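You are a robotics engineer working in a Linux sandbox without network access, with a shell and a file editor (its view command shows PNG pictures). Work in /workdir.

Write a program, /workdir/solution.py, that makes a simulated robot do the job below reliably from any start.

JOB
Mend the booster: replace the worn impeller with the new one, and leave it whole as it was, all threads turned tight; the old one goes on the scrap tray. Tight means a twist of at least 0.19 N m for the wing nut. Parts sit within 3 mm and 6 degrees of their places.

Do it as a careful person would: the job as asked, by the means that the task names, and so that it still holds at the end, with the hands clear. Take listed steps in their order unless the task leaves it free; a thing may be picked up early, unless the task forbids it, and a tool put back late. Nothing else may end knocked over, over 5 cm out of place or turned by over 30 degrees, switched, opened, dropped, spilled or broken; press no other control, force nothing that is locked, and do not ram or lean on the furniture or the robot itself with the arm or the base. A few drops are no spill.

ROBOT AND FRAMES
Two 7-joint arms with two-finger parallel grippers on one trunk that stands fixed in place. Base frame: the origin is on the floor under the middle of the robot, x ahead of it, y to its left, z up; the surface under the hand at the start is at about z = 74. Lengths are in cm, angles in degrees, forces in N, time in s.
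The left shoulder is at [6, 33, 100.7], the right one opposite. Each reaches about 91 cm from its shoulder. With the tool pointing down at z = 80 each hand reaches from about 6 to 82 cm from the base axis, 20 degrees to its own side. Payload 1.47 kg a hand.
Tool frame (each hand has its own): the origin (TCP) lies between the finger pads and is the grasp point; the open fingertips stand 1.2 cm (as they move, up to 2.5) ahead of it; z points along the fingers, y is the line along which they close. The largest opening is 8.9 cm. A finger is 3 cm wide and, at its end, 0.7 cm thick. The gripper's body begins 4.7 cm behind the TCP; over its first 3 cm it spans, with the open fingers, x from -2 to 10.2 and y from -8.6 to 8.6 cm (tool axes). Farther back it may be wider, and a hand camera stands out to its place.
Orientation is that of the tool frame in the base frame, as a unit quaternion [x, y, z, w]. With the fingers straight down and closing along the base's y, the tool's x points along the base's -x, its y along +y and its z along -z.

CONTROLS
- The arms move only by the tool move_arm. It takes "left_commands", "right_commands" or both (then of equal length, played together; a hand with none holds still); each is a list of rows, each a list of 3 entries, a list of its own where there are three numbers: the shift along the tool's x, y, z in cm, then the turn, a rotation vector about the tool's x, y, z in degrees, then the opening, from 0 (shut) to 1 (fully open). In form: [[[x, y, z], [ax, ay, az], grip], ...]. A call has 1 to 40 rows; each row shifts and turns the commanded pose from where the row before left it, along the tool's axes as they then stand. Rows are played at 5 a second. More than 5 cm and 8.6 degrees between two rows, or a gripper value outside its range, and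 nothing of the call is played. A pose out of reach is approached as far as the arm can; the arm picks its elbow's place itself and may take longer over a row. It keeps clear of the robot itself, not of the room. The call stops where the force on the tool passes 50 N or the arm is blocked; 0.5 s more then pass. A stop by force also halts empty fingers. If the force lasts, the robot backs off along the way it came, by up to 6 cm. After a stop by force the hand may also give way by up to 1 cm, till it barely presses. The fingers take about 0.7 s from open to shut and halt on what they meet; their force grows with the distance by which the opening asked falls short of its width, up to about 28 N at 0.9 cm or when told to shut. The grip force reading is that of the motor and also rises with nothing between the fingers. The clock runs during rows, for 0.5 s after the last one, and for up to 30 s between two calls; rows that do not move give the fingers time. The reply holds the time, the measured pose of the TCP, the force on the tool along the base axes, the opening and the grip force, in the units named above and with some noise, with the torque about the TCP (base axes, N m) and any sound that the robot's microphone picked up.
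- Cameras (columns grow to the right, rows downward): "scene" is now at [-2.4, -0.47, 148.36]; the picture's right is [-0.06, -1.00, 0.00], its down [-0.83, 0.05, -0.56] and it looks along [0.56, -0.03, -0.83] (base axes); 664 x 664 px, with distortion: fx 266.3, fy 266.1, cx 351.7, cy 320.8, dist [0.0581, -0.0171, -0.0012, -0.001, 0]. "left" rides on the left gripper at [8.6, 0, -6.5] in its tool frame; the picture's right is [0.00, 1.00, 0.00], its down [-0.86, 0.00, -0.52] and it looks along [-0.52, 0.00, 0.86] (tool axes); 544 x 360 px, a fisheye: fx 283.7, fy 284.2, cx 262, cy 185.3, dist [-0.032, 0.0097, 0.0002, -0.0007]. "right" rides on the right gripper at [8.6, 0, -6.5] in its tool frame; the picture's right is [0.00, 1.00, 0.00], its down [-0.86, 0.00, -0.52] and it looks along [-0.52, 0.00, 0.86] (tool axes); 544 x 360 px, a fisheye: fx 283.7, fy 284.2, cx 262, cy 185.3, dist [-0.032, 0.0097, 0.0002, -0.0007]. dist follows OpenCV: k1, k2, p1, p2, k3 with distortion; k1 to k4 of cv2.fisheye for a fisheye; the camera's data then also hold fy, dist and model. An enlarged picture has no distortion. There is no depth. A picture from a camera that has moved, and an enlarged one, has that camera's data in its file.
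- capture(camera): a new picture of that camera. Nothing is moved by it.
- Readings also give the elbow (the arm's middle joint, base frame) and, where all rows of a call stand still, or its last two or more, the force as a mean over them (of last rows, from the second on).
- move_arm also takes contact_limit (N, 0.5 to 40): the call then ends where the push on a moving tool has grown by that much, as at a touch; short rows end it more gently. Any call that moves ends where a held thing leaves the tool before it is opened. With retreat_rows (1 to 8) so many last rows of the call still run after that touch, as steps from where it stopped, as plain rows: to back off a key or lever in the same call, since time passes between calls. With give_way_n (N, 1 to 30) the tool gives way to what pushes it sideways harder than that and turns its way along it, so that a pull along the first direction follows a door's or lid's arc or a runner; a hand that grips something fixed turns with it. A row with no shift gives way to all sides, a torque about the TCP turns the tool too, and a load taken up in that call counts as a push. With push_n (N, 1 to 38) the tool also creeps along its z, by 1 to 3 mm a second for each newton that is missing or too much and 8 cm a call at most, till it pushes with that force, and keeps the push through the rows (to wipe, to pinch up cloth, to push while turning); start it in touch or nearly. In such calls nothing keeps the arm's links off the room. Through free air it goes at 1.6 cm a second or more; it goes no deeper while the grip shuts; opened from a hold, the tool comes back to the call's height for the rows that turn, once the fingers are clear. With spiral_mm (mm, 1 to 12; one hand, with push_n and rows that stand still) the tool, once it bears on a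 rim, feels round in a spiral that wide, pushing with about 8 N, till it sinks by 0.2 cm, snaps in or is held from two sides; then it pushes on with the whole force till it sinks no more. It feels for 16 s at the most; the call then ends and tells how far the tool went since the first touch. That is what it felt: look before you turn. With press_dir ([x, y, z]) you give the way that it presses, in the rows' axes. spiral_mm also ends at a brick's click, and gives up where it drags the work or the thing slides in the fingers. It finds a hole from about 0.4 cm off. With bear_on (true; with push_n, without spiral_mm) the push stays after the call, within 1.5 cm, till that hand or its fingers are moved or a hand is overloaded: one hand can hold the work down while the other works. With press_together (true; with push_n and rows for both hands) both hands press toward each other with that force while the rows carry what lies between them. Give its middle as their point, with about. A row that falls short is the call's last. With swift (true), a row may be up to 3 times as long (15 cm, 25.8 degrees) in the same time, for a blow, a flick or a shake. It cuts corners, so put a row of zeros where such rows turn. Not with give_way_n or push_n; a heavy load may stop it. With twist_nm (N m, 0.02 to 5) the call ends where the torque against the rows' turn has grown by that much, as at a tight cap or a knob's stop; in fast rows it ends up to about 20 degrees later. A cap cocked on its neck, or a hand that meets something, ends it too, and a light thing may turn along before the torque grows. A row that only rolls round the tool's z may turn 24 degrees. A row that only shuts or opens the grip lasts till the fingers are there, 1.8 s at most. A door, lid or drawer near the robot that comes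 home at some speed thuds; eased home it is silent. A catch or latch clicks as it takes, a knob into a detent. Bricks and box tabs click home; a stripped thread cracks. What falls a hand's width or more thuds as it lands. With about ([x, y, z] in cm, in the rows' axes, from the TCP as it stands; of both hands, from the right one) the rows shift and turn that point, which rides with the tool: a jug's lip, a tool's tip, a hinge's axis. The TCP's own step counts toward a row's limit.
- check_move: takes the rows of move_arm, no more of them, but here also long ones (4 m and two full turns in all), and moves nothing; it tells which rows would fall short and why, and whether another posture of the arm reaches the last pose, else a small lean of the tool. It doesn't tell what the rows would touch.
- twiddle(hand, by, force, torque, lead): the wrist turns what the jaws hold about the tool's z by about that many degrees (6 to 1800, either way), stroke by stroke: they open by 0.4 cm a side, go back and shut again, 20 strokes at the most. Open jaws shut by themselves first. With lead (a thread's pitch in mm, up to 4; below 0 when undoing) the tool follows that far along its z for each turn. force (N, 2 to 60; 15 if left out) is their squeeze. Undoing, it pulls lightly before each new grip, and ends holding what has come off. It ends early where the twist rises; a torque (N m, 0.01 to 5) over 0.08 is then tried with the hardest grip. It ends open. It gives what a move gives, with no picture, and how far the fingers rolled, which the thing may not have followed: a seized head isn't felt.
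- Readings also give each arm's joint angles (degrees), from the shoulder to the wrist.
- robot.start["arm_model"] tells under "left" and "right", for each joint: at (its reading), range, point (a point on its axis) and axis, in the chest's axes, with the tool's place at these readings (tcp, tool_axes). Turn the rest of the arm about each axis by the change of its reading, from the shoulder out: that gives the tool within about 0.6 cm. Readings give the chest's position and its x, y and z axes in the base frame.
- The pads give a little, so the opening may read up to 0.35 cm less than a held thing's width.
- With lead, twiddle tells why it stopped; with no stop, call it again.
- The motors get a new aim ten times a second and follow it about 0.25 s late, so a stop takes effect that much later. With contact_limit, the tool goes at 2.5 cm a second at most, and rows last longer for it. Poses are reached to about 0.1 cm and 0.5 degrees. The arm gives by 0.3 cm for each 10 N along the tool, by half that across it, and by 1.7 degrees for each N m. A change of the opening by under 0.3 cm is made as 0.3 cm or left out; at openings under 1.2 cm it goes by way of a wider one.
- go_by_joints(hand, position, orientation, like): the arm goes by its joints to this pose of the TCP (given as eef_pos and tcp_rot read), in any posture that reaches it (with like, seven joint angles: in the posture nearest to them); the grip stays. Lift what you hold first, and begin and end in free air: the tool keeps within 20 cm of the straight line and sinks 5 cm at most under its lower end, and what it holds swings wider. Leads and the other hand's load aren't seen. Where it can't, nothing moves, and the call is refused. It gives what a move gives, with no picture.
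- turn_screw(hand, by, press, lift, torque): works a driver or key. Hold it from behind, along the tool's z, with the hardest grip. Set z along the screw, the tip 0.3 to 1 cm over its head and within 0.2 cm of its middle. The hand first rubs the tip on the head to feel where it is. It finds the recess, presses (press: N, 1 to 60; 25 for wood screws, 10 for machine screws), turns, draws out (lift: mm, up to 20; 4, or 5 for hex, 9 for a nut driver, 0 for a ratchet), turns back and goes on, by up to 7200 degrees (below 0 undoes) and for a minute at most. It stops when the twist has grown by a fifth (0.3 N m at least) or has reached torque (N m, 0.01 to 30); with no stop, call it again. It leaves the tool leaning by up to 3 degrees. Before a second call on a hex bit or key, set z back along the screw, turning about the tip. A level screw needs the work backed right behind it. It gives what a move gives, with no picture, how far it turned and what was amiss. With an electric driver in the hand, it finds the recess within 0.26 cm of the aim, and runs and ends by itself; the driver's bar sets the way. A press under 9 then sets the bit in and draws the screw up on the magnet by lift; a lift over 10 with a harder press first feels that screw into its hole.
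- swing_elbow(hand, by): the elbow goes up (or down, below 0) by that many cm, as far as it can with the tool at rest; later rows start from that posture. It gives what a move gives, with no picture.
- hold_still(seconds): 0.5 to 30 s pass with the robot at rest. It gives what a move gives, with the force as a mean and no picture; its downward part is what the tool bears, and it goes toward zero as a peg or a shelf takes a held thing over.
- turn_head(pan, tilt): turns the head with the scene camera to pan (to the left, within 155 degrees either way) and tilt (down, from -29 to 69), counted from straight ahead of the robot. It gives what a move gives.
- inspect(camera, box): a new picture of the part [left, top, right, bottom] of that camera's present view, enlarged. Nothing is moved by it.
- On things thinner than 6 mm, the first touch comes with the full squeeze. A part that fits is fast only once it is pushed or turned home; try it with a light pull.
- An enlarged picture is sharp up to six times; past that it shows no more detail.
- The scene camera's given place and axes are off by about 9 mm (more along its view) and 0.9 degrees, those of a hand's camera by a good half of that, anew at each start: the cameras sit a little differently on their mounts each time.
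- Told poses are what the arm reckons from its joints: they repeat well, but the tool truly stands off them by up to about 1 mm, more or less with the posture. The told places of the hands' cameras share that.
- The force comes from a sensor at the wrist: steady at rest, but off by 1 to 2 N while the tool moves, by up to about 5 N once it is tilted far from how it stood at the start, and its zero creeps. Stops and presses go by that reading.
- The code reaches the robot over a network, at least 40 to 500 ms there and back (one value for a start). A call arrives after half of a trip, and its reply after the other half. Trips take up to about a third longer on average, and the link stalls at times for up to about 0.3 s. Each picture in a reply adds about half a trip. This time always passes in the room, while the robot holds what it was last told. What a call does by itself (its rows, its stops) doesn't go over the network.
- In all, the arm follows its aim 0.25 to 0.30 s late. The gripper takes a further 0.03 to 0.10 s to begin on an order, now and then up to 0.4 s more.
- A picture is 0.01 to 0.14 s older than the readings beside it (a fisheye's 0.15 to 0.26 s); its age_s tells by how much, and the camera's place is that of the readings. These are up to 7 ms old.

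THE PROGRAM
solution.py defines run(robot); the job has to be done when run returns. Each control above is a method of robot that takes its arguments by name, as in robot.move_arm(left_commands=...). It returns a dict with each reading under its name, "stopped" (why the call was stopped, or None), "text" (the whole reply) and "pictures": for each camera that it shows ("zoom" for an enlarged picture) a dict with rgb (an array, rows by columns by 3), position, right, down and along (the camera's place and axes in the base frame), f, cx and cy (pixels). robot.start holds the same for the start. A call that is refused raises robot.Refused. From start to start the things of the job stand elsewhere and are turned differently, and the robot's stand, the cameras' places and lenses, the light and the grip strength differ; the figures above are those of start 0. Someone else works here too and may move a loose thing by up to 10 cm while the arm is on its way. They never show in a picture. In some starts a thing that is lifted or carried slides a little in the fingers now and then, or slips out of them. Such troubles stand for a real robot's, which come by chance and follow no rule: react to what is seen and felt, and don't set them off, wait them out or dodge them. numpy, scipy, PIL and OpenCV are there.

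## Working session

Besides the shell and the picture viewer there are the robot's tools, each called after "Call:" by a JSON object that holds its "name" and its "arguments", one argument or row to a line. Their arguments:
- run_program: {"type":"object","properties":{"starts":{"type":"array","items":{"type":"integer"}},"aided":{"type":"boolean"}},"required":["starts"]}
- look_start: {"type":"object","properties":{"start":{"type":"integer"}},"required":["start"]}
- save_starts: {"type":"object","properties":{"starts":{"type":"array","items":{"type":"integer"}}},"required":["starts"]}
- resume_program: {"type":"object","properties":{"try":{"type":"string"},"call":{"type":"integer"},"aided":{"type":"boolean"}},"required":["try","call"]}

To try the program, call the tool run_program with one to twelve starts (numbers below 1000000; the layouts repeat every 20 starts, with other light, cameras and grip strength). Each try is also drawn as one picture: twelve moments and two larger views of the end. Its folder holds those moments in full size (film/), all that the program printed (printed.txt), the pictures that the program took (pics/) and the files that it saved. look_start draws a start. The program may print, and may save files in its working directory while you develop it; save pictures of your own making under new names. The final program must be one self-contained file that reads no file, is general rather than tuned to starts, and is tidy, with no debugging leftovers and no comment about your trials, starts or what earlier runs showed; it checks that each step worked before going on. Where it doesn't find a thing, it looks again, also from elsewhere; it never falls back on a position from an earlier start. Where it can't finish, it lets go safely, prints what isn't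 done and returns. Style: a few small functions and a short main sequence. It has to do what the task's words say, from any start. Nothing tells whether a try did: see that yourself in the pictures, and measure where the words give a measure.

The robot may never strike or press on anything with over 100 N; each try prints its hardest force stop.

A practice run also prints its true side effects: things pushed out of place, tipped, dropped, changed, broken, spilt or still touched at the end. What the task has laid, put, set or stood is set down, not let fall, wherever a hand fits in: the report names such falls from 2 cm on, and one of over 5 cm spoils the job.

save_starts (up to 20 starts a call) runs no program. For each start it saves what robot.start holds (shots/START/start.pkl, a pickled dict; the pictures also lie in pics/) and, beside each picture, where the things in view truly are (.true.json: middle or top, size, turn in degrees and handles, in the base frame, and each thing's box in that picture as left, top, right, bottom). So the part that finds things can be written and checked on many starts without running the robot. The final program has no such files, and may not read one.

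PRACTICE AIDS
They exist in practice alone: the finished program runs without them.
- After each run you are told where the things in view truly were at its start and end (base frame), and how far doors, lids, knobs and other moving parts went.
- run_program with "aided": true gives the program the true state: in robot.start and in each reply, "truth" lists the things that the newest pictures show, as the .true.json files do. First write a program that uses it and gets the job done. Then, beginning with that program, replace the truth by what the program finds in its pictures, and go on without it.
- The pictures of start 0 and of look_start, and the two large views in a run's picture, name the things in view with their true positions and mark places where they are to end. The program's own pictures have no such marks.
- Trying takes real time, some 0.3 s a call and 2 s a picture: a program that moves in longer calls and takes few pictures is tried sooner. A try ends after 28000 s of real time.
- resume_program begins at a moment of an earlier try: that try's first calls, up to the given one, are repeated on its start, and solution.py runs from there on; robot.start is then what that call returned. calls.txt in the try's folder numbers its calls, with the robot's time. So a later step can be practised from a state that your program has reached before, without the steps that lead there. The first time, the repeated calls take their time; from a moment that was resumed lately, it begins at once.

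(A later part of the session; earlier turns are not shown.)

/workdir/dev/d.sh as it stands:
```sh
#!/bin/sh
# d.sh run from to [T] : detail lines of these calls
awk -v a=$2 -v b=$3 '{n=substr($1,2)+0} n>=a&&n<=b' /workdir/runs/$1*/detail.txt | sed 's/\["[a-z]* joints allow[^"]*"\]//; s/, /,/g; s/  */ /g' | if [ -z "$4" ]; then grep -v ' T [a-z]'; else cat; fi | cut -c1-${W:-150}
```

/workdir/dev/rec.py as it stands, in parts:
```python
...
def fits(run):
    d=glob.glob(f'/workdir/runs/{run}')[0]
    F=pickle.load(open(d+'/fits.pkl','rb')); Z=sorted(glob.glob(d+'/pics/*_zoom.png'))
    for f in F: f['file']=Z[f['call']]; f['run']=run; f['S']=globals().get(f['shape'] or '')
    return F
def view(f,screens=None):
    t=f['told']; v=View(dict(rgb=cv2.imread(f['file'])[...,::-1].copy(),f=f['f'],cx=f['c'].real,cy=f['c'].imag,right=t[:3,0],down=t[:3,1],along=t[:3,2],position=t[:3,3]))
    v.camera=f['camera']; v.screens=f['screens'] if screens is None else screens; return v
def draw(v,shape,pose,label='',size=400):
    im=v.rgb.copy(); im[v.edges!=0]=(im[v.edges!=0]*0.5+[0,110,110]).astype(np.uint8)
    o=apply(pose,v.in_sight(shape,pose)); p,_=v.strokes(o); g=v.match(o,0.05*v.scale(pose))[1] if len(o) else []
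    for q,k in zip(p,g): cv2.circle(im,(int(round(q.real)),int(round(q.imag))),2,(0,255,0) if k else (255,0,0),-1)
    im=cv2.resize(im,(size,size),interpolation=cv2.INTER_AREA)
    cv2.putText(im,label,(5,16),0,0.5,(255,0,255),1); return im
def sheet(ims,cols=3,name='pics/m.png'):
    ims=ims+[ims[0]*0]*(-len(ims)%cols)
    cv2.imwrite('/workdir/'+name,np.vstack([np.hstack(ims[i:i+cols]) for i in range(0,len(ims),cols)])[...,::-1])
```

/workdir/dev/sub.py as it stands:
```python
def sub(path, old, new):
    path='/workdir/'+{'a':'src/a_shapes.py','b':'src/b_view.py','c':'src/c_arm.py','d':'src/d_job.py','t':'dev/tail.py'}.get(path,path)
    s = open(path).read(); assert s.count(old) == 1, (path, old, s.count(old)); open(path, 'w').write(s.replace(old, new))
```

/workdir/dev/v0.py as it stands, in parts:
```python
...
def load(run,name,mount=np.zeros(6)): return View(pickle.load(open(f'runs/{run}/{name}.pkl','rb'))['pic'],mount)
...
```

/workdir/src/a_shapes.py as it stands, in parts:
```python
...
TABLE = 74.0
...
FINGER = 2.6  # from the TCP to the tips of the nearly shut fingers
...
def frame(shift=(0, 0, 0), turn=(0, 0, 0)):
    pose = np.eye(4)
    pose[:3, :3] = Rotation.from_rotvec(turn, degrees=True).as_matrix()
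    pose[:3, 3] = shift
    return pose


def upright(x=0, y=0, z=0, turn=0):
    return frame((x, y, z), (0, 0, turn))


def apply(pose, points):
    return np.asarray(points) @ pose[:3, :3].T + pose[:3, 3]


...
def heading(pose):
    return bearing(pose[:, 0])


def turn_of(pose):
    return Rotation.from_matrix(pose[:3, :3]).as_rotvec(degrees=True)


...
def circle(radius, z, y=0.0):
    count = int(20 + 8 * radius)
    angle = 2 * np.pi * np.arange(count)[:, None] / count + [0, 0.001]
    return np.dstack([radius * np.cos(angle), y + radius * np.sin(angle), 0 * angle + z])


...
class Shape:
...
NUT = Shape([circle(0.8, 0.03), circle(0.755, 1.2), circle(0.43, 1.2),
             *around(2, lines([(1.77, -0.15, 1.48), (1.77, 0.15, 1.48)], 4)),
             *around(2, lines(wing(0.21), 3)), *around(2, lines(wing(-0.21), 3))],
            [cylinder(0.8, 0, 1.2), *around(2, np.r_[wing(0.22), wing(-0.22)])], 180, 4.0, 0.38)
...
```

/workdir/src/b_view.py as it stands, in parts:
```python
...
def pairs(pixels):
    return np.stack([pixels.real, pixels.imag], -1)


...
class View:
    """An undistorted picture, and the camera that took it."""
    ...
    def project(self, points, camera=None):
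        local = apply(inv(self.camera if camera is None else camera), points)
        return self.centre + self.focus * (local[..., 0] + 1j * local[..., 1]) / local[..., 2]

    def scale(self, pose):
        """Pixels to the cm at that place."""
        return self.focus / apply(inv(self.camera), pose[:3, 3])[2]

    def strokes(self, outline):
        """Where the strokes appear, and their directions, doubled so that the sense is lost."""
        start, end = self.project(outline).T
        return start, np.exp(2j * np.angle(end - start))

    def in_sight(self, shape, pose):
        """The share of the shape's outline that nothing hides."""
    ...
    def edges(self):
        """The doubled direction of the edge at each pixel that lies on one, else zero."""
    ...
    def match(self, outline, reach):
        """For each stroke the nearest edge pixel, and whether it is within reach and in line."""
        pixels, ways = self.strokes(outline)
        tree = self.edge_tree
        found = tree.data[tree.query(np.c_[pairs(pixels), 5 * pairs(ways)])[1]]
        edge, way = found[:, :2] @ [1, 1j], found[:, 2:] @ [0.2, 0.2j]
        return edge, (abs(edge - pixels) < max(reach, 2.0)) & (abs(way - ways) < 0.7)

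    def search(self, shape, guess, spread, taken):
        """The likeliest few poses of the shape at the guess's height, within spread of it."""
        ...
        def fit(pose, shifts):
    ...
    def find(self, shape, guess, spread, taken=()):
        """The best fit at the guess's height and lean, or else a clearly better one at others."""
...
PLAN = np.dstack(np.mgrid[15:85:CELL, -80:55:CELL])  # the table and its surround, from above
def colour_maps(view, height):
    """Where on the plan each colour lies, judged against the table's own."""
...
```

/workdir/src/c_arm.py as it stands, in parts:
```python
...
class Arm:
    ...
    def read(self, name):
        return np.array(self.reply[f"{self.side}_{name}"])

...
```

```bash
cd /workdir && cat > dev/slips.py <<'E'
import sys,glob,re
for run in sys.argv[1:]:
  for d in sorted(glob.glob(f'/workdir/runs/{run}*')):
    try: L=open(d+'/detail.txt').read().split('\n')
    except FileNotFoundError: continue
    for i,l in enumerate(L):
        if 'slipped out' in l and '!!' in l and not ('slipped out' in L[i-1]):
            name=re.search(r'the (.*) slipped',l).group(1)
            mv=[x for x in L[:i] if re.search(r'\]   [rl] \d',x)][-2:]
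            print('==',d.split('/')[-1],l[:70])
            for m in mv: print('   ',re.sub(r' +',' ',m)[:70], re.findall(r'stopped in row \d+',m))
            key={'right wing nut':'nut','left wing nut':'nut','worn impeller':'impeller','new impeller':'impeller'}.get(name,name)
            T=[x for x in L[i-6:i+25] if re.search(r'      T ',x) and key in x]
            for t in T[:4]: print('      ',re.sub(r' +',' ',t)[:110])
E
python3 dev/slips.py 017 018
```

```text
== 017_start12 [178 326s] !! scrap the worn impeller slipped out
    [176 323s] r 1 [59.93, -24.31, 92.86] [0.1, -0.0] h18.6 F [0.5, -0.3,  []
    [178 326s] r 14 [42.96, -11.94, 95.95] [-0.1, 0.0] h30.1 F [-0.1, -0.3 ['stopped in row 9']
       [176 323s] T worn impeller [59.9, -24.3, 90.6] -71.0 0 89.4
       [178 326s] T worn impeller [42.8, -12.0, 75.2] -58.0 0 74.0
== 017_start14 [118 259s] !! take_off the left wing nut slipped out
    [116 257s] r 1 [44.4, -16.96, 95.32] [-0.2, 0.0] h112.7 F [0.0, 0.0, - []
    [118 259s] r 19 [46.61, -15.09, 100.06] [0.3, -0.3] h98.4 F [0.1, 0.1, ['stopped in row 4']
       [116 257s] T wing nut [44.4, -17.0, 92.3] 23.0 0 91.3
       [118 259s] T wing nut [44.4, -17.0, 91.1] 24.0 0 90.0
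== 017_start4 [118 251s] !! take_off the left wing nut slipped out
    [116 249s] r 1 [41.19, -12.74, 95.26] [-0.2, 0.0] h120.1 F [0.3, 0.3,  []
    [118 251s] r 19 [40.74, -10.52, 100.07] [0.1, 0.3] h109.1 F [-0.2, 0.8 ['stopped in row 4']
       [116 249s] T wing nut [41.2, -12.8, 92.2] 30.0 0 91.2
       [118 251s] T wing nut [41.2, -12.7, 91.1] 29.0 0 90.0
== 018_start0 [68 159s] !! take_off the right wing nut slipped out
    [66 155s] r 1 [45.86, -26.33, 95.28] [-0.1, 0.2] h99.5 F [-0.1, -0.7,  []
    [68 159s] r 23 [48.75, -43.04, 91.84] [0.0, -0.2] h-15.1 F [-0.2, -0.5 ['stopped in row 19']
       [66 155s] T wing nut [45.8, -26.3, 92.3] 10.0 0 91.2
       [68 159s] T wing nut [48.9, -43.2, 75.2] -111.0 5 74.0
       [69 162s] T wing nut [48.6, -43.6, 75.0] -114.0 0 74.0
       [78 178s] T wing nut [48.6, -43.5, 75.1] -114.0 2 74.0
== 018_start0 [80 180s] !! take_off the right wing nut slipped out
    [78 178s] r 1 [48.61, -43.47, 78.0] [-0.0, 0.1] h-23.8 F [-0.3, -0.2,  []
    [80 180s] r 16 [48.5, -43.52, 94.6] [-0.1, -0.0] h-23.8 F [-0.6, -0.5, ['stopped in row 4']
       [78 178s] T wing nut [48.6, -43.5, 75.1] -114.0 2 74.0
       [80 180s] T wing nut [51.8, -32.5, 74.8] 145.0 90 73.4
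== 018_start12 [214 417s] !! scrap the worn impeller slipped out
    [213 416s] l 1 [42.25, -12.87, 77.49] [-0.1, 0.0] h-133.7 F [0.2, -0.4 []
    [214 417s] l 28 [42.27, -12.89, 89.84] [-0.0, -0.0] h-133.7 F [0.1, -0 ['stopped in row 4']
       [214 417s] T worn impeller [42.3, -13.7, 75.2] -43.0 0 74.0
       [221 433s] T worn impeller [43.6, -21.6, 75.2] -40.0 0 74.0
== 018_start12 [312 586s] !! line_up the cover slipped out
    [311 585s] r 1 [50.35, 5.91, 79.3] [-0.0, -0.1] h45.2 F [-0.8, 0.7, 0. []
    [312 586s] r 15 [50.33, 5.92, 94.03] [-0.1, -0.2] h45.2 F [-0.1, 0.0,  ['stopped in row 4']
       [311 585s] T casing cover [50.3, 5.9, 76.3] -45.0 0 74.0
       [312 586s] T casing cover [50.8, 6.3, 76.3] -46.0 0 74.0
       [323 612s] T casing cover [58.4, -24.8, 97.3] -72.0 0 95.0
       [326 616s] T casing cover [59.8, -24.3, 94.2] -71.0 0 91.9
== 018_start13 [344 657s] !! lower the left wing nut slipped out
    [343 655s] r 10 [38.35, -32.15, 95.26] [0.1, -0.4] h19.3 F [-0.4, -0.3 []
    [344 657s] r 14 {'contact_limit': 2.5} [38.37, -32.25, 94.45] [-0.2, 0 ['stopped in row 8']
       [343 655s] T wing nut [38.5, -32.0, 92.0] -71.0 2 90.9
       [344 657s] T wing nut [38.5, -32.2, 91.1] -72.0 0 90.0
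       [345 659s] T wing nut [38.5, -32.2, 91.1] -70.0 0 90.0
       [357 679s] T wing nut [38.5, -32.2, 91.3] -70.0 0 90.3
== 018_start16 [209 403s] !! line_up the new impeller slipped out
    [208 401s] r 1 [39.01, -45.52, 77.86] [0.1, -0.4] h53.2 F [-0.5, -0.5, []
    [209 403s] r 16 [39.01, -45.53, 95.75] [-0.1, -0.5] h53.2 F [-0.2, -0. ['stopped in row 5']
       [208 401s] T new impeller [38.9, -45.7, 75.6] -97.0 0 74.4
       [209 403s] T new impeller [39.1, -45.6, 75.6] -96.0 0 74.4
       [220 427s] T new impeller [55.4, -24.2, 94.3] -98.0 0 93.1
       [223 431s] T new impeller [56.4, -24.3, 91.5] -97.0 0 90.3
== 018_start17 [126 266s] !! take_off the left wing nut slipped out
    [124 265s] r 1 [46.77, -13.45, 95.31] [0.1, -0.1] h115.7 F [0.2, 0.2,  []
    [126 266s] r 18 [46.8, -10.64, 100.07] [-0.1, -0.1] h106.0 F [0.1, 0.5 ['stopped in row 4']
       [124 265s] T wing nut [46.8, -13.4, 92.2] 26.0 0 91.2
       [126 266s] T wing nut [46.8, -13.4, 91.1] 25.0 0 90.0
       [137 287s] T wing nut [46.7, -13.4, 91.1] 26.0 0 90.0
       [139 289s] T wing nut [46.7, -13.4, 91.1] 26.0 0 90.1
== 018_start17 [398 733s] !! line_up the left wing nut slipped out
    [397 730s] r 1 [46.97, 6.64, 78.05] [-0.2, -0.2] h45.1 F [0.0, 0.9, 1. []
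    [398 733s] r 12 [46.48, -13.59, 100.61] [-0.2, -0.2] h6.5 F [-0.3, 1.0 ['stopped in row 12']
       [397 730s] T wing nut [47.0, 6.6, 75.1] 135.0 1 74.0
       [398 733s] T wing nut [46.7, -11.3, 75.0] 100.0 0 74.0
       [407 750s] T wing nut [46.6, -11.3, 75.0] 100.0 1 74.0
       [409 754s] T wing nut [45.2, 1.4, 78.6] 59.0 0 77.5
== 018_start4 [192 389s] !! scrap the worn impeller slipped out
    [191 387s] r 1 [40.03, -19.22, 93.0] [-0.3, -0.0] h49.4 F [-0.1, 0.1,  []
    [192 389s] r 19 [40.01, 6.95, 99.96] [0.2, -0.1] h55.9 F [0.3, 0.0, 0. ['stopped in row 9']
       [190 385s] T worn impeller [40.2, -19.1, 90.2] -100.0 0 89.0
       [191 387s] T worn impeller [40.0, -19.3, 90.7] -100.0 0 89.5
       [192 389s] T worn impeller [34.9, -13.4, 75.5] -32.0 7 73.9
== 018_start4 [316 594s] !! lower the diffuser slipped out
    [313 590s] r 16 [38.21, -18.97, 97.98] [0.0, -0.3] h-10.6 F [0.0, 0.3, []
    [316 594s] r 7 [38.44, -18.98, 97.89] [0.1, -0.2] h-10.6 F [0.1, 0.2,  ['stopped in row 1']
       [315 590s] T diffuser [38.0, -20.0, 90.1] -114.0 10 88.1
       [328 618s] T diffuser [38.0, -19.9, 90.1] -114.0 10 88.1
       [329 618s] T diffuser [38.0, -19.9, 90.3] -114.0 10 88.3
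       [330 619s] T diffuser [38.0, -19.9, 90.5] -114.0 10 88.5
== 018_start4 [426 808s] !! line_up the left wing nut slipped out
    [425 807s] r 1 [41.21, 1.84, 78.04] [-0.1, 0.0] h44.9 F [0.2, 0.2, 0.4 []
    [426 808s] r 13 [41.16, 1.91, 92.31] [-0.1, -0.1] h44.9 F [0.2, 0.3, 0 ['stopped in row 4']
       [425 807s] T wing nut [41.3, 1.9, 75.0] -45.0 1 74.0
       [426 808s] T wing nut [41.1, 1.8, 75.0] -45.0 0 74.0
       [437 832s] T wing nut [40.9, -12.8, 97.5] -91.0 0 96.5
       [439 835s] T wing nut [41.2, -12.8, 92.2] -91.0 0 91.2
== 018_start6 [277 593s] !! lower the right wing nut slipped out
    [276 591s] r 10 [46.3, -34.71, 95.33] [0.1, -0.6] h16.6 F [-0.5, 0.3,  []
    [277 593s] r 14 {'contact_limit': 2.5} [46.33, -34.7, 94.54] [0.0, -0. ['stopped in row 8']
       [276 591s] T wing nut [46.3, -34.7, 92.1] -73.0 1 91.0
       [277 593s] T wing nut [46.2, -34.7, 91.1] -73.0 0 90.0
       [278 596s] T wing nut [46.2, -34.7, 91.1] -72.0 0 90.0
       [289 619s] T wing nut [46.2, -34.7, 91.1] -73.0 0 90.0
```

```bash
cd /workdir; W=330 dev/d.sh 018_start0 81 135 | grep -v "^\[[0-9]* [0-9]*s\] r [0-9]* \[.*J7 [-0-9.]* $" | cut -c1-260 | head -50; ls shots | head -30; ls shots/0 shots/0/pics
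```

```text
[84 186s] find COVER pic 15 0.83 [47.64,-19.94,88.5] [-0.0,0.0] h-16.5 d [0.01,0.05,-0.0] [-0.0,0.0,-0.6]
[84 186s] take_off right wing nut wall 409
[84 186s] grasp right wing nut wall 409
[86 191s] find NUT pic 16 0.40 [52.08,-33.5,72.38] [12.1,-16.9] h-133.0 d [0.75,-10.69,-1.62] [21.0,-7.2,71.7]
[88 195s] find NUT pic 17 0.40 [43.34,-26.06,90.07] [-8.8,2.0] h-12.0 d [-2.39,-0.49,0.02] [-8.9,1.7,4.6]
[90 198s] find NUT pic 18 0.37 [42.85,-25.9,89.3] [-0.0,-0.0] h-6.3 d [-2.91,-0.48,-0.0] [-0.0,-0.0,10.1]
[92 202s] find NUT pic 19 0.37 [43.85,-25.78,90.8] [-0.0,0.0] h-9.9 d [-1.98,-0.08,0.0] [-0.0,0.0,6.6]
[94 205s] find NUT pic 20 0.33 [44.55,-25.71,91.5] [-0.0,-0.0] h-8.8 d [-1.34,0.18,-0.0] [-0.0,-0.0,7.7]
[97 210s] find NUT pic 22 0.29 [31.15,-32.98,74.0] [-0.0,0.0] h113.3 d [-0.2,0.71,0.0] [-0.0,0.0,-42.9]
[99 215s] find NUT pic 23 0.33 [70.73,-30.18,74.0] [0.0,0.0] h132.2 d [-7.97,0.79,-0.0] [0.0,0.0,-24.0]
[101 220s] find NUT pic 24 0.27 [8.72,-28.27,74.0] [0.0,-0.0] h-177.2 d [11.19,-0.51,-0.0] [0.0,-0.0,26.5]
[103 225s] find NUT pic 25 0.33 [8.78,-28.22,74.0] [0.0,0.0] h164.4 d [6.96,7.68,-0.0] [0.0,0.0,8.2]
[105 230s] find NUT pic 26 0.00 [54.0,-48.0,74.0] [0.0,0.0] h156.2 d [0.0,0.0,0.0] [0.0,0.0,0.0]
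[107 233s] find NUT pic 27 0.31 [30.88,-40.46,74.0] [0.0,0.0] h-170.4 d [7.72,-4.84,-0.0] [0.0,0.0,33.4]
[109 237s] find NUT pic 28 0.34 [47.26,-24.28,74.0] [-0.0,0.0] h-171.3 d [8.48,-2.51,0.0] [-0.0,-0.0,32.5]
[111 242s] find NUT pic 29 0.40 [46.33,-24.71,74.0] [0.0,-0.0] h-175.2 d [-7.32,-9.01,0.0] [0.0,-0.0,28.6]
[112 247s] r 11 [54.35,-65.44,106.18] [0.3,-0.0] h-34.0 F [-0.5,-0.5,-0.3] T [0.08,-0.07,0.0] w 8.87 0.1 J7 -5.6 ['the right wrist leant on something,up to 30 N','stops so far: 1','stopped in row 11 (right hand): the arm was blocked; the commanded pose is now 
[112 247s] !! grasp the right hand did not get where it was sent
[112 247s] !! take_off the right hand did not get where it was sent
[112 247s] recover wall 496
[113 248s] r 3 [54.36,-65.44,106.18] [0.3,-0.0] h-34.0 F [-0.3,-0.5,-0.3] T [0.09,-0.05,-0.01] w 8.87 0.1 J7 -5.7 ['the right wrist leant on something,up to 12 N','stops so far: 1']
[114 252s] r 13 [47.63,-19.96,106.06] [0.3,-0.1] h17.2 F [-0.2,-0.9,0.1] T [0.15,-0.03,-0.01] w 8.87 0.1 J7 -0.5 ['the right wrist leant on something,up to 11 N','stops so far: 1']
[115 252s] find COVER pic 30 0.85 [47.65,-19.96,88.5] [-0.0,0.0] h-16.0 d [0.01,-0.02,-0.0] [-0.0,0.0,0.5]
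[115 252s] take_off right wing nut wall 503
[115 252s] grasp right wing nut wall 503
[116 256s] r 8 [48.44,-43.68,106.06] [0.1,0.4] h-14.2 F [0.3,-0.3,-0.5] T [0.05,0.04,0.0] w 8.87 0.1 J7 1.6 ['stops so far: 1']
[117 256s] find NUT pic 31 0.25 [52.81,-34.15,74.0] [-0.0,0.0] h-110.5 d [-0.18,-10.39,-0.0] [-0.0,-0.0,93.2]
[118 261s] r 6 [45.78,-26.25,106.02] [0.1,-0.1] h9.5 F [-0.1,-0.5,-0.5] T [0.08,-0.02,0.0] w 8.87 0.0 J7 0.1 ['stops so far: 1']
[119 261s] find NUT pic 32 0.34 [52.74,-23.3,90.05] [-0.0,0.0] h18.4 d [5.82,4.79,-0.0] [-0.0,0.0,34.4]
[120 264s] r 3 [45.79,-26.27,106.01] [0.1,-0.0] h9.5 F [-0.2,-0.4,-0.5] T [0.07,-0.03,0.0] w 8.87 0.0 J7 0.1 ['stops so far: 1']
[121 264s] find NUT pic 33 0.48 [42.33,-26.11,87.95] [-4.2,-2.7] h-4.6 d [-3.42,-0.77,-1.35] [-3.9,-3.1,11.3]
[122 268s] r 3 [45.79,-26.27,106.01] [0.1,-0.0] h9.5 F [-0.1,-0.4,-0.4] T [0.07,-0.02,0.0] w 8.87 0.0 J7 0.1 ['stops so far: 1']
[123 268s] find NUT pic 34 0.29 [42.55,-25.88,90.8] [-0.0,0.0] h12.4 d [-3.28,-0.49,-0.0] [-0.0,-0.0,28.3]
[124 271s] r 3 [45.89,-26.38,106.01] [0.1,-0.0] h9.5 F [0.0,-0.3,-0.3] T [0.06,0.0,-0.01] w 8.87 0.0 J7 0.0 ['stops so far: 1']
[125 271s] find NUT pic 35 0.44 [41.99,-25.69,90.0] [-3.6,-18.2] h10.3 d [-3.86,-0.46,-1.5] [0.7,-18.7,25.5]
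[127 276s] r 6 [31.21,-32.28,106.03] [-0.0,-0.2] h1.7 F [-0.3,-0.6,-0.8] T [0.09,-0.04,0.0] w 8.87 0.0 J7 3.2 ['stops so far: 1']
[128 276s] find NUT pic 37 0.32 [31.14,-32.99,74.0] [-0.0,0.0] h114.4 d [-0.19,0.72,0.0] [-0.0,0.0,-41.8]
[129 281s] r 10 [63.74,-26.26,105.95] [-0.2,0.2] h6.7 F [-0.7,-0.4,-1.0] T [0.07,-0.1,0.0] w 8.87 0.2 J7 -0.5 ['stops so far: 1']
[130 281s] find NUT pic 38 0.41 [69.65,-31.0,74.0] [0.0,-0.0] h165.0 d [-7.32,1.96,-0.0] [0.0,-0.0,8.8]
[131 286s] r 13 [18.53,-33.51,105.97] [-0.0,0.1] h-2.1 F [0.1,-0.5,-1.0] T [0.08,0.01,0.0] w 8.87 0.0 J7 6.0 ['stops so far: 1']
[132 286s] find NUT pic 39 0.31 [8.77,-28.24,74.0] [0.0,0.0] h-177.5 d [11.03,-0.89,-0.0] [0.0,0.0,26.2]
[133 291s] r 7 [18.72,-23.78,105.99] [-0.1,0.1] h36.0 F [-0.2,-0.5,-0.5] T [0.08,-0.03,0.0] w 8.87 0.1 J7 -9.4 ['stops so far: 1']
[134 291s] find NUT pic 40 0.34 [8.82,-28.16,74.0] [-0.0,0.0] h138.5 d [7.31,8.04,-0.0] [-0.0,0.0,-17.8]
[135 296s] r 12 [54.02,-48.09,106.01] [-0.2,-0.0] h-17.4 F [-0.3,-0.2,-0.6] T [0.03,-0.03,0.0] w 8.87 0.1 J7 -1.2 ['stops so far: 1']
0
1
10
11
12
13
14
15
16
17
18
19
2
3
4
5
6
7
8
9
shots/0:
pics
start.pkl

shots/0/pics:
000_left.json
000_left.png
000_left.true.json
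000_right.json
000_right.png
000_right.true.json
000_scene.json
000_scene.png
000_scene.true.json
```

View /workdir/runs/018_start0/film.png

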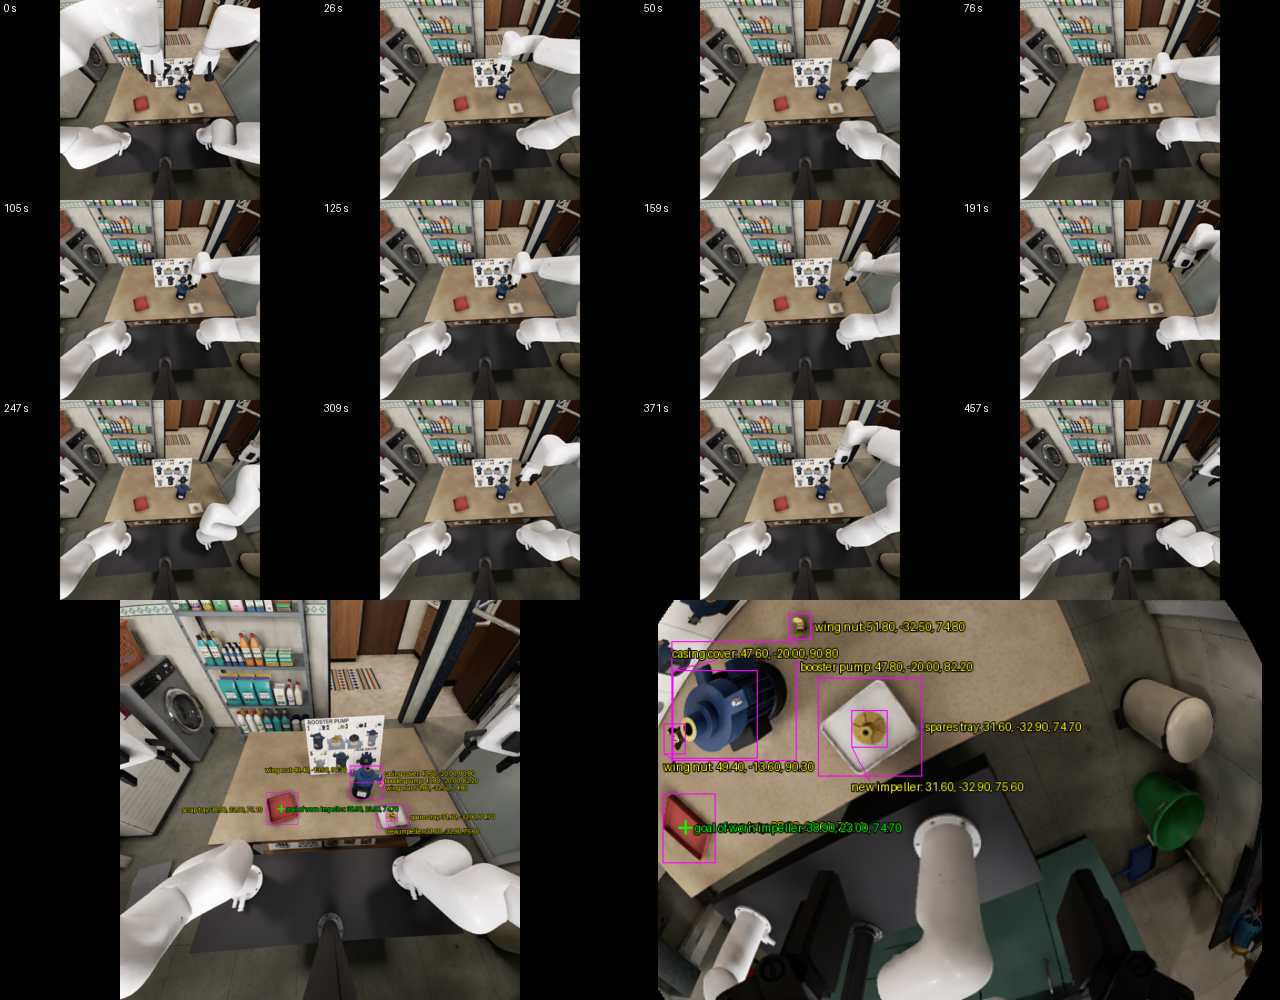

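```bash
cd /workdir && cat > dev/t7.py <<'E'
from rec import *
import json
ims=[]
seen=set()
for d in sorted(glob.glob('/workdir/runs/01[5678]_*'),reverse=True):
    s=int(d.split('start')[1])
    if s in seen: continue
    Z=sorted(glob.glob(d+'/pics/*_zoom.png'))
    if not Z: continue
    seen.add(s)
    j=json.load(open(Z[0][:-4]+'.json')); j['rgb']=cv2.imread(Z[0])[...,::-1].copy()
    v=View(j); m=colour_maps(v,TABLE)
    px=pairs(v.project(np.insert(PLAN,2,TABLE,axis=2))).astype(np.float32)
    im=cv2.remap(v.rgb,px,None,cv2.INTER_LINEAR)
    t=ndimage.binary_opening(ndimage.median_filter(m['table'],5),iterations=6)
    lab,n=ndimage.label(t); big=lab==np.argmax(np.bincount(lab[t]))
    hull=cv2.convexHull(np.argwhere(big)[:,::-1].astype(np.int32))
    im[big]=(im[big]*.7+[0,60,0]).astype(np.uint8); cv2.polylines(im,[hull],True,(255,0,0),2)
    P=PLAN[big]; print(s,P.min(0),P.max(0))
    im=cv2.resize(im[::-1,::-1],(324,168)).copy(); cv2.putText(im,str(s),(5,20),0,.6,(255,0,255),2); ims.append(im)
sheet(ims,4)
E
cd dev && python3 t7.py | paste - - 
```

```text
6 [ 15. -80.] [84.75 54.75]	4 [ 24.   -70.25] [84.75 54.75]
19 [ 27.25 -80.  ] [84.75 49.25]	18 [ 34.25 -80.  ] [84.75 39.25]
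17 [ 38. -74.] [84.75 51.25]	16 [ 16.25 -78.5 ] [84.75 54.75]
15 [ 27.25 -76.5 ] [84.75 51.75]	14 [ 27.25 -75.75] [84.75 51.25]
13 [ 21. -80.] [84.75 34.25]	12 [ 35.75 -72.  ] [84.75 50.  ]
1 [ 28.5 -79.5] [84.75 49.  ]	0 [ 22.  -67.5] [84.75 54.  ]
8 [ 27.   -73.75] [84.75 49.75]	7 [ 28.   -66.75] [84.75 50.25]
5 [ 27.5 -80. ] [84.75 40.  ]	3 [ 28.   -79.75] [84.75 52.75]
11 [ 19.5  -69.25] [84.75 54.75]	10 [ 22.   -63.25] [84.75 53.25]
9 [ 36.5 -74. ] [84.75 47.25]	2 [ 21. -80.] [84.75 46.  ]
```

View /workdir/pics/m.png

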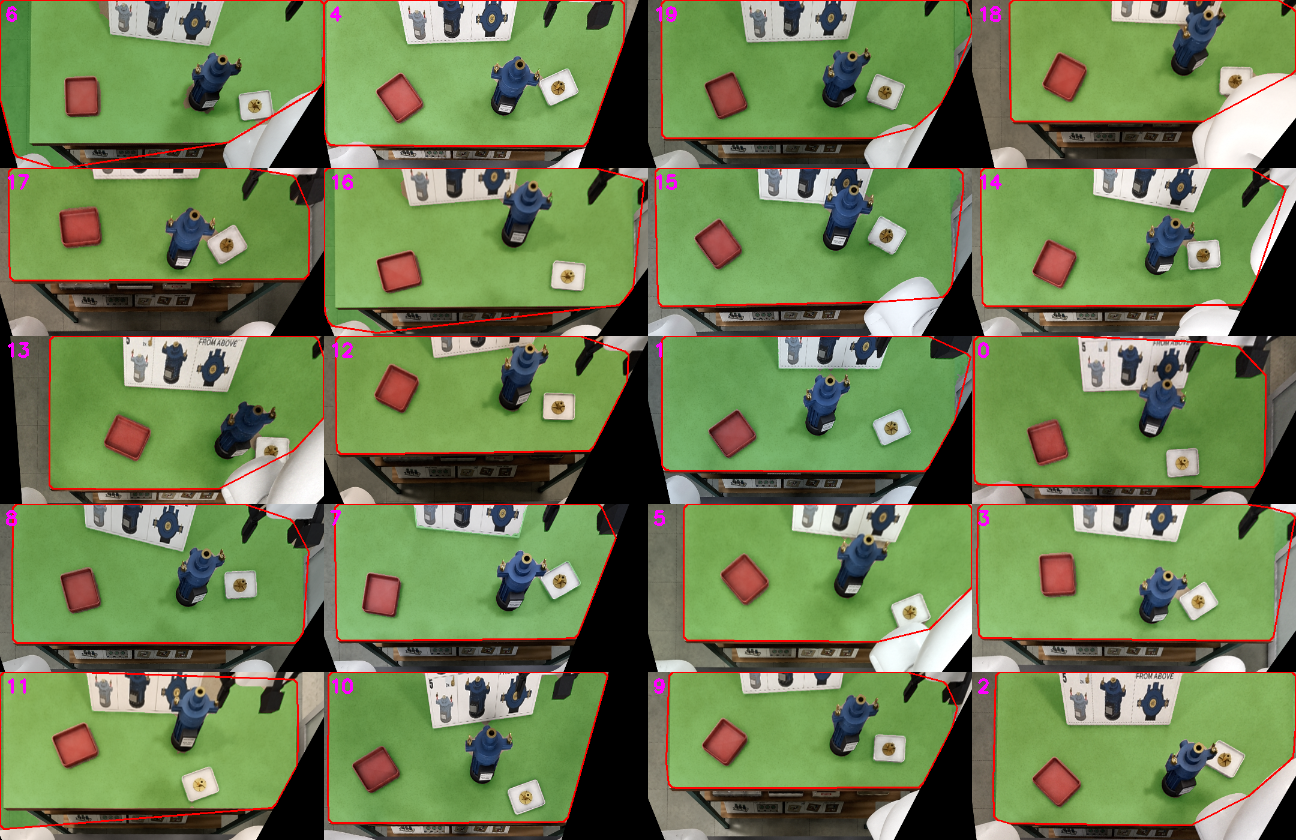

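```bash
cd /workdir/dev && cat sub.py && python3 - <<'E'
from sub import sub
sub('a','''4.0, 0.38)
''','''4.0, 0.38)
ON_SIDE = frame((-1.2, 0, 0.8), (0, 90, 0)) @ upright(turn=90)
FALLEN_NUT = Shape([apply(ON_SIDE, NUT.outline)], [apply(ON_SIDE, body) for body in NUT.bodies],
                   360, FINGER + 0.15, 3.5)
''')
sub('b','''        shifts = shifts[np.argsort(-fit(guess, shifts))[:400]]
        turns = np.arange(0, shape.symmetry or 1, 10 / shape.radius) - shape.symmetry / 2
        poses = [guess @ upright(turn=turn) for turn in turns]
''','''        turns = np.arange(0, shape.symmetry or 1, 10 / shape.radius) - shape.symmetry / 2
        poses = [guess @ upright(turn=turn) for turn in turns]
        rough = [fit(pose, shifts) for pose in (poses[::3] if shape is FALLEN_NUT else [guess])]
        shifts = shifts[np.argsort(-np.max(rough, axis=0))[:400]]
''')
E
cat > t8.py <<'E'
from rec import *
F=[f for f in fits('018_start0') if f['shape']=='NUT' and f['call'] in (16,17,19,22,23,26,27,28,29)]
ims=[]
for f in F:
    v=view(f); t=time.time(); s,p=v.find(FALLEN_NUT,f['guess'],*f['args']); 
    print(f['call'],f['guess'][:3,3],round(s,2),p[:3,3],turn_of(p),round(time.time()-t,1))
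    im=draw(v,FALLEN_NUT,p,f"{f['call']} {s:.2f}",v.rgb.shape[0])
    c=v.project(p[:3,3]); x,y=int(np.clip(c.real,100,im.shape[0]-100)),int(np.clip(c.imag,100,im.shape[0]-100))
    if s>.5: ims+= [cv2.resize(im[y-100:y+100,x-100:x+100],(400,400)),cv2.resize(v.rgb[y-100:y+100,x-100:x+100],(400,400))]
    else: ims+=[cv2.resize(im,(400,400))]
sheet(ims,4)
E
python3 t8.py
```

```text
def sub(path, old, new):
    path='/workdir/'+{'a':'src/a_shapes.py','b':'src/b_view.py','c':'src/c_arm.py','d':'src/d_job.py','t':'dev/tail.py'}.get(path,path)
    s = open(path).read(); assert s.count(old) == 1, (path, old, s.count(old)); open(path, 'w').write(s.replace(old, new))
16 [ 48.46 -43.58  74.  ] 0.47 [ 51.8  -32.72  71.45] [ 28.94   5.67 112.35] 12.4
17 [ 45.77 -26.27  90.05] 0.53 [ 46.49 -18.75  86.96] [ -26.15    2.28 -173.84] 10.8
19 [ 45.77 -26.27  90.8 ] 0.47 [ 47.56 -20.14  90.8 ] [  0.    -0.   129.41] 9.8
22 [ 31.25 -32.25  74.  ] 0.62 [ 34.04 -26.43  69.5 ] [  5.89   6.83 -85.71] 9.8
23 [ 63.75 -26.25  74.  ] 0.72 [ 71.92 -26.89  74.  ] [-0.    0.   -9.15] 10.8
26 [ 54. -48.  74.] 0.0 [ 51.18 -37.54  74.  ] [ 0.    0.   26.44] 8.8
27 [ 36. -48.  74.] 0.6 [ 28.15 -39.6   74.15] [ 15.66 -13.03  94.27] 10.6
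28 [ 54. -30.  74.] 0.61 [ 45.43 -23.36  74.  ] [ 0.   -0.   77.48] 10.1
29 [ 36. -30.  74.] 0.59 [ 34.93 -26.99  74.  ] [  0.     0.   -92.45] 10.7
```

View /workdir/pics/m.png

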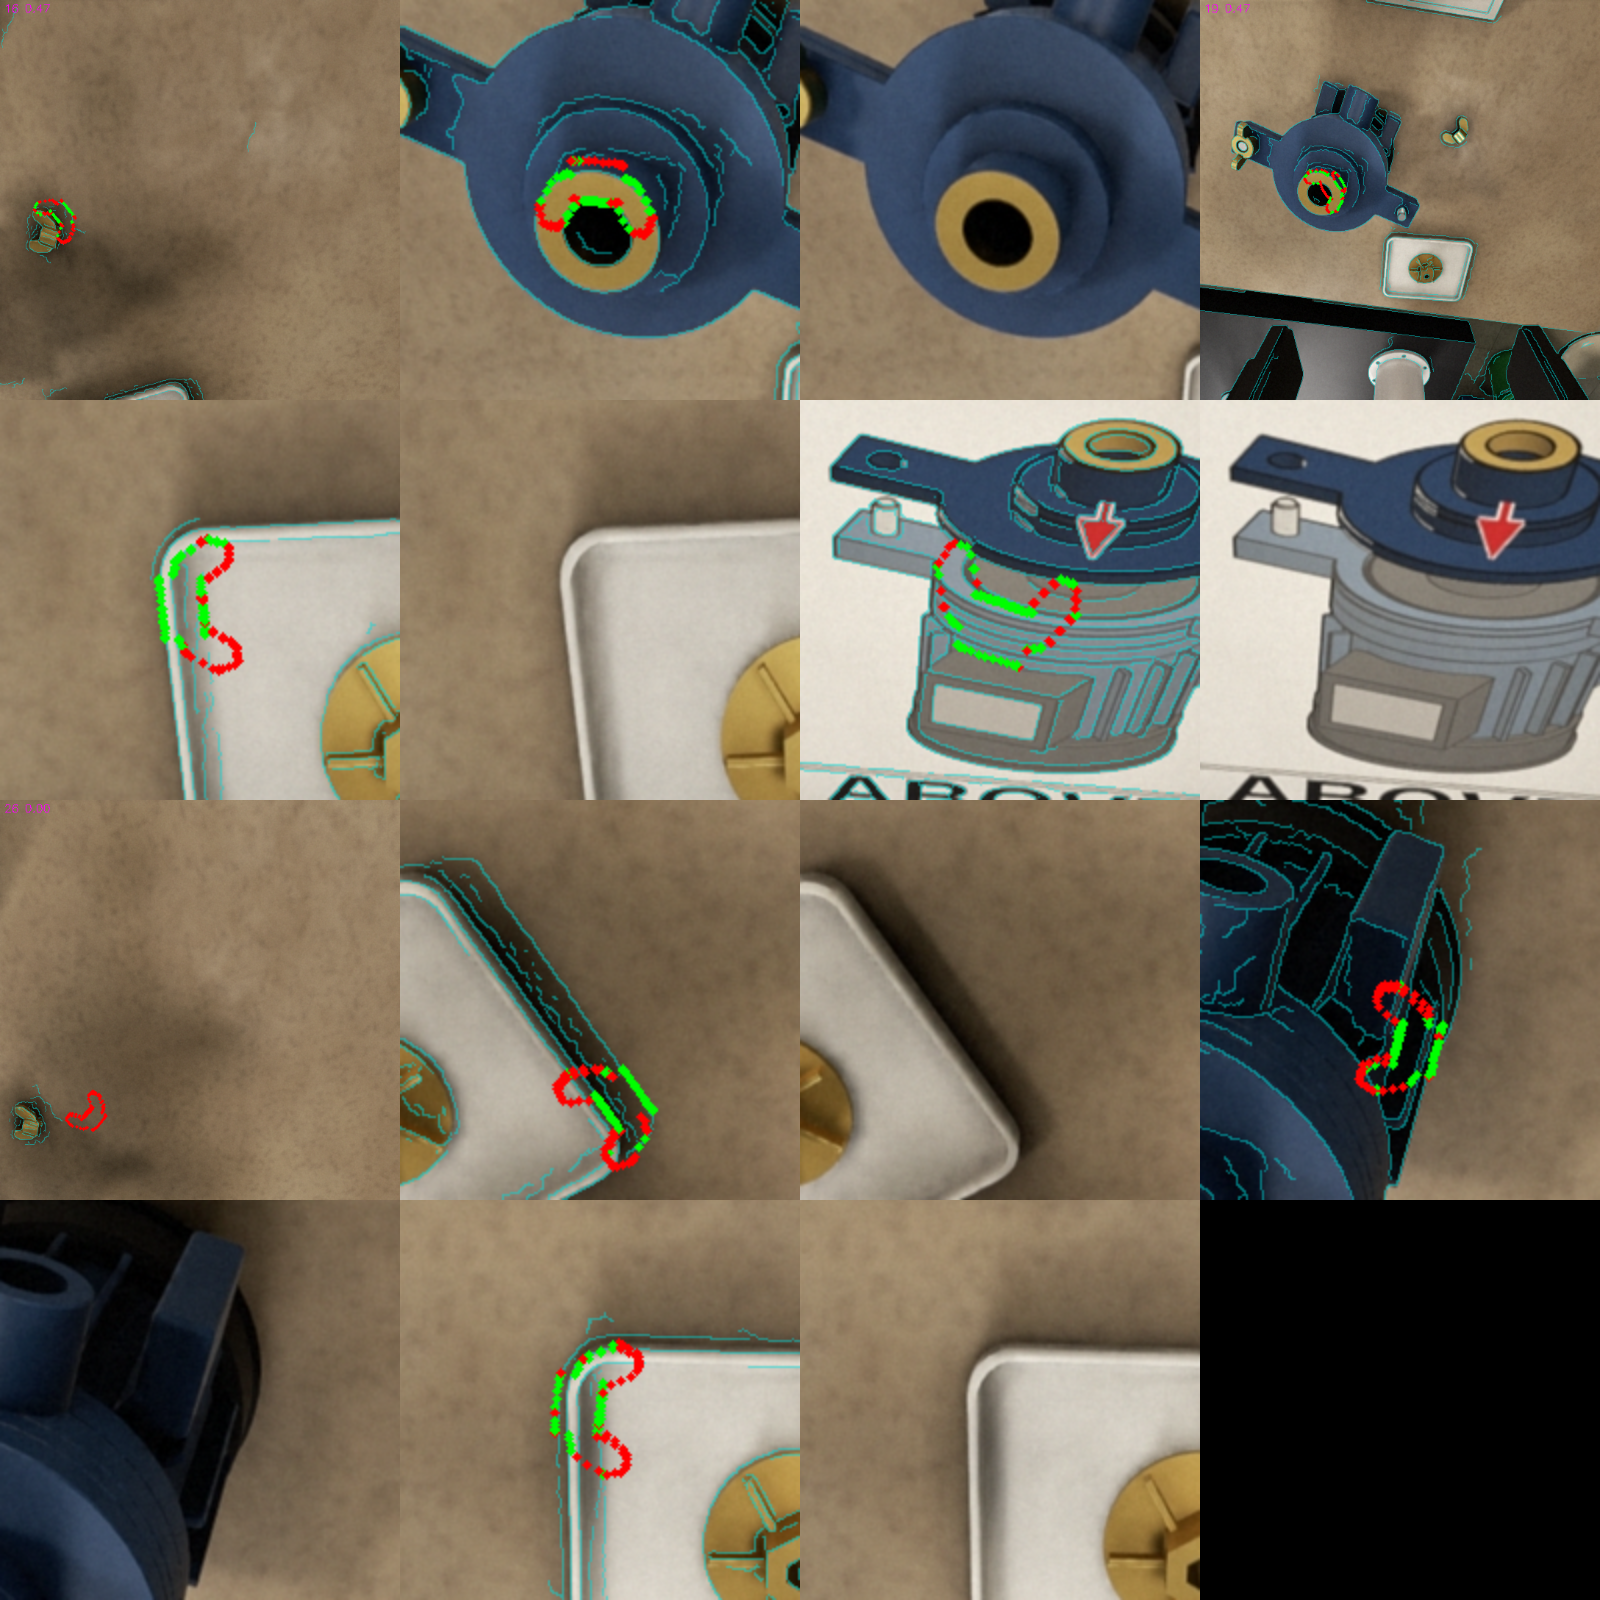

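```bash
cd /workdir/dev && python3 - <<'E'
from sub import sub
sub('a','''FALLEN_NUT = Shape([apply(ON_SIDE, NUT.outline)], [apply(ON_SIDE, body) for body in NUT.bodies],
                   360, FINGER + 0.15, 3.5)''','''FALLEN_NUT = Shape([apply(ON_SIDE, edge) for edge in (NUT.edges[0][::3], *NUT.edges[3:])],
                   [apply(ON_SIDE, body) for body in NUT.bodies], 360, FINGER + 0.15, 3.5)''')
E
sed -i 's/if s>.5: ims+=.*/if s>.6: ims+= [cv2.resize(im[y-70:y+70,x-70:x+70],(300,300)),cv2.resize(v.rgb[y-70:y+70,x-70:x+70],(300,300))]/; s/else: ims+=\[cv2.resize(im,(400,400))\]/else: ims+=[cv2.resize(im,(300,300))]/; s/f\[.guess.\],\*f\[.args.\]/f["guess"],12/' t8.py; python3 t8.py
```

```text
16 [ 48.46 -43.58  74.  ] 0.59 [ 51.38 -32.31  73.3 ] [-0.18 14.91 42.91] 9.1
17 [ 45.77 -26.27  90.05] 0.55 [ 47.28 -20.04  90.05] [  0.    -0.   131.16] 8.1
19 [ 45.77 -26.27  90.8 ] 0.54 [ 47.74 -19.75  90.8 ] [  0.    -0.   172.46] 7.9
22 [ 31.25 -32.25  74.  ] 0.44 [ 31.85 -34.48  74.  ] [  0.     0.   120.95] 8.3
23 [ 63.75 -26.25  74.  ] 0.55 [ 72.8 -24.6  74. ] [ -0.     0.   164.36] 8.2
26 [ 54. -48.  74.] 0.16 [ 51.53 -36.25  74.01] [ 17.46  14.22 -18.79] 7.9
27 [ 36. -48.  74.] 0.49 [ 27.61 -38.8   73.96] [16.41 12.31 81.57] 8.9
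28 [ 54. -30.  74.] 0.47 [ 65.15 -25.29  74.  ] [ 0.  -0.  59.5] 7.9
29 [ 36. -30.  74.] 0.48 [ 33.08 -33.55  74.  ] [  -0.      0.   -177.07] 7.4
```

View /workdir/pics/m.png

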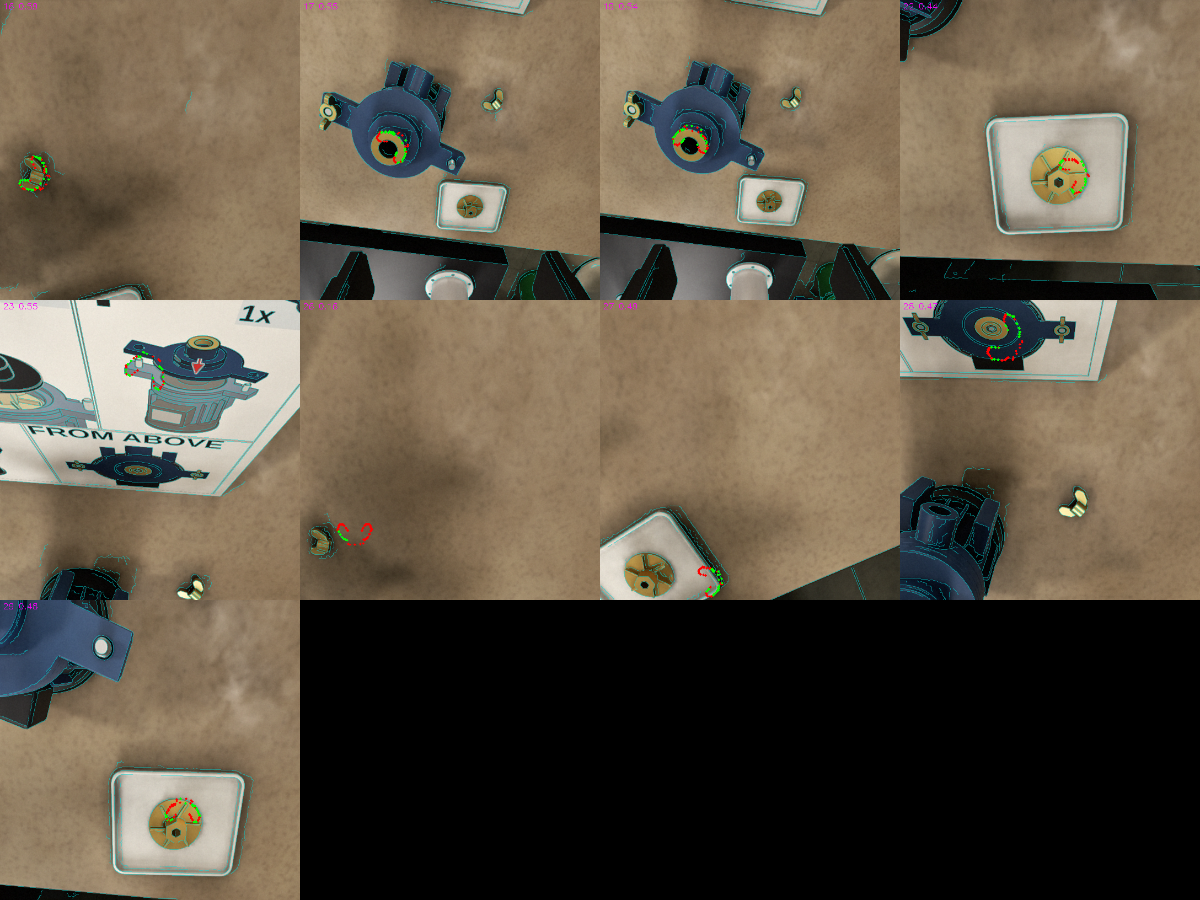

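```bash
cd /workdir/dev && cat > t9.py <<'E'
from rec import *
F=[f for f in fits('018_start0') if f['shape']=='NUT' and f['call'] in (16,17,26,28)]
ims=[];raw=[]
for f in F:
    v=view(f); t=time.time(); s,p=v.find(FALLEN_NUT,upright(51.8,-32.5,74),1); 
    print(f['call'],round(s,2),p[:3,3],turn_of(upright(turn=-heading(p))@p),heading(p),round(time.time()-t,1),v.scale(p))
    c=v.project(p[:3,3]); x,y=int(c.real),int(c.imag); h=int(v.scale(p)*2.6); k=350/(2*h)
    pad=np.pad(v.rgb,((h,h),(h,h),(0,0))); e=np.pad(v.edges!=0,h)
    r=cv2.resize(pad[y:y+2*h,x:x+2*h],(350,350),interpolation=cv2.INTER_CUBIC); raw.append(r.copy())
    pad[e]=(0,200,200); r=cv2.resize(pad[y:y+2*h,x:x+2*h],(350,350),interpolation=cv2.INTER_CUBIC)
    o=apply(p,v.in_sight(FALLEN_NUT,p)); q,_=v.strokes(o); g=v.match(o,0.05*v.scale(p))[1]
    for a,b in zip(q,g): cv2.circle(r,(int((a.real-x+h+.5)*k),int((a.imag-y+h+.5)*k)),3,(0,255,0) if b else (255,0,0),-1)
    ims.append(r)
sheet(raw+ims,4)
E
python3 t9.py
```

```text
16 0.64 [ 51.8  -32.22  73.29] [-19.16   1.22   0.21] 55.96825244705883 1.8 17.97822909700916
17 0.89 [ 51.83 -32.35  74.  ] [ 0.  0. -0.] 51.891440657473915 0.5 11.172427290517343
26 0.54 [ 51.85 -32.66  74.  ] [-0. -0. -0.] 57.026201767531134 1.8 16.58076352148626
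28 0.77 [ 51.16 -32.52  72.31] [10.09  3.26 -0.29] 49.2111330383047 1.8 16.662823830980837
```

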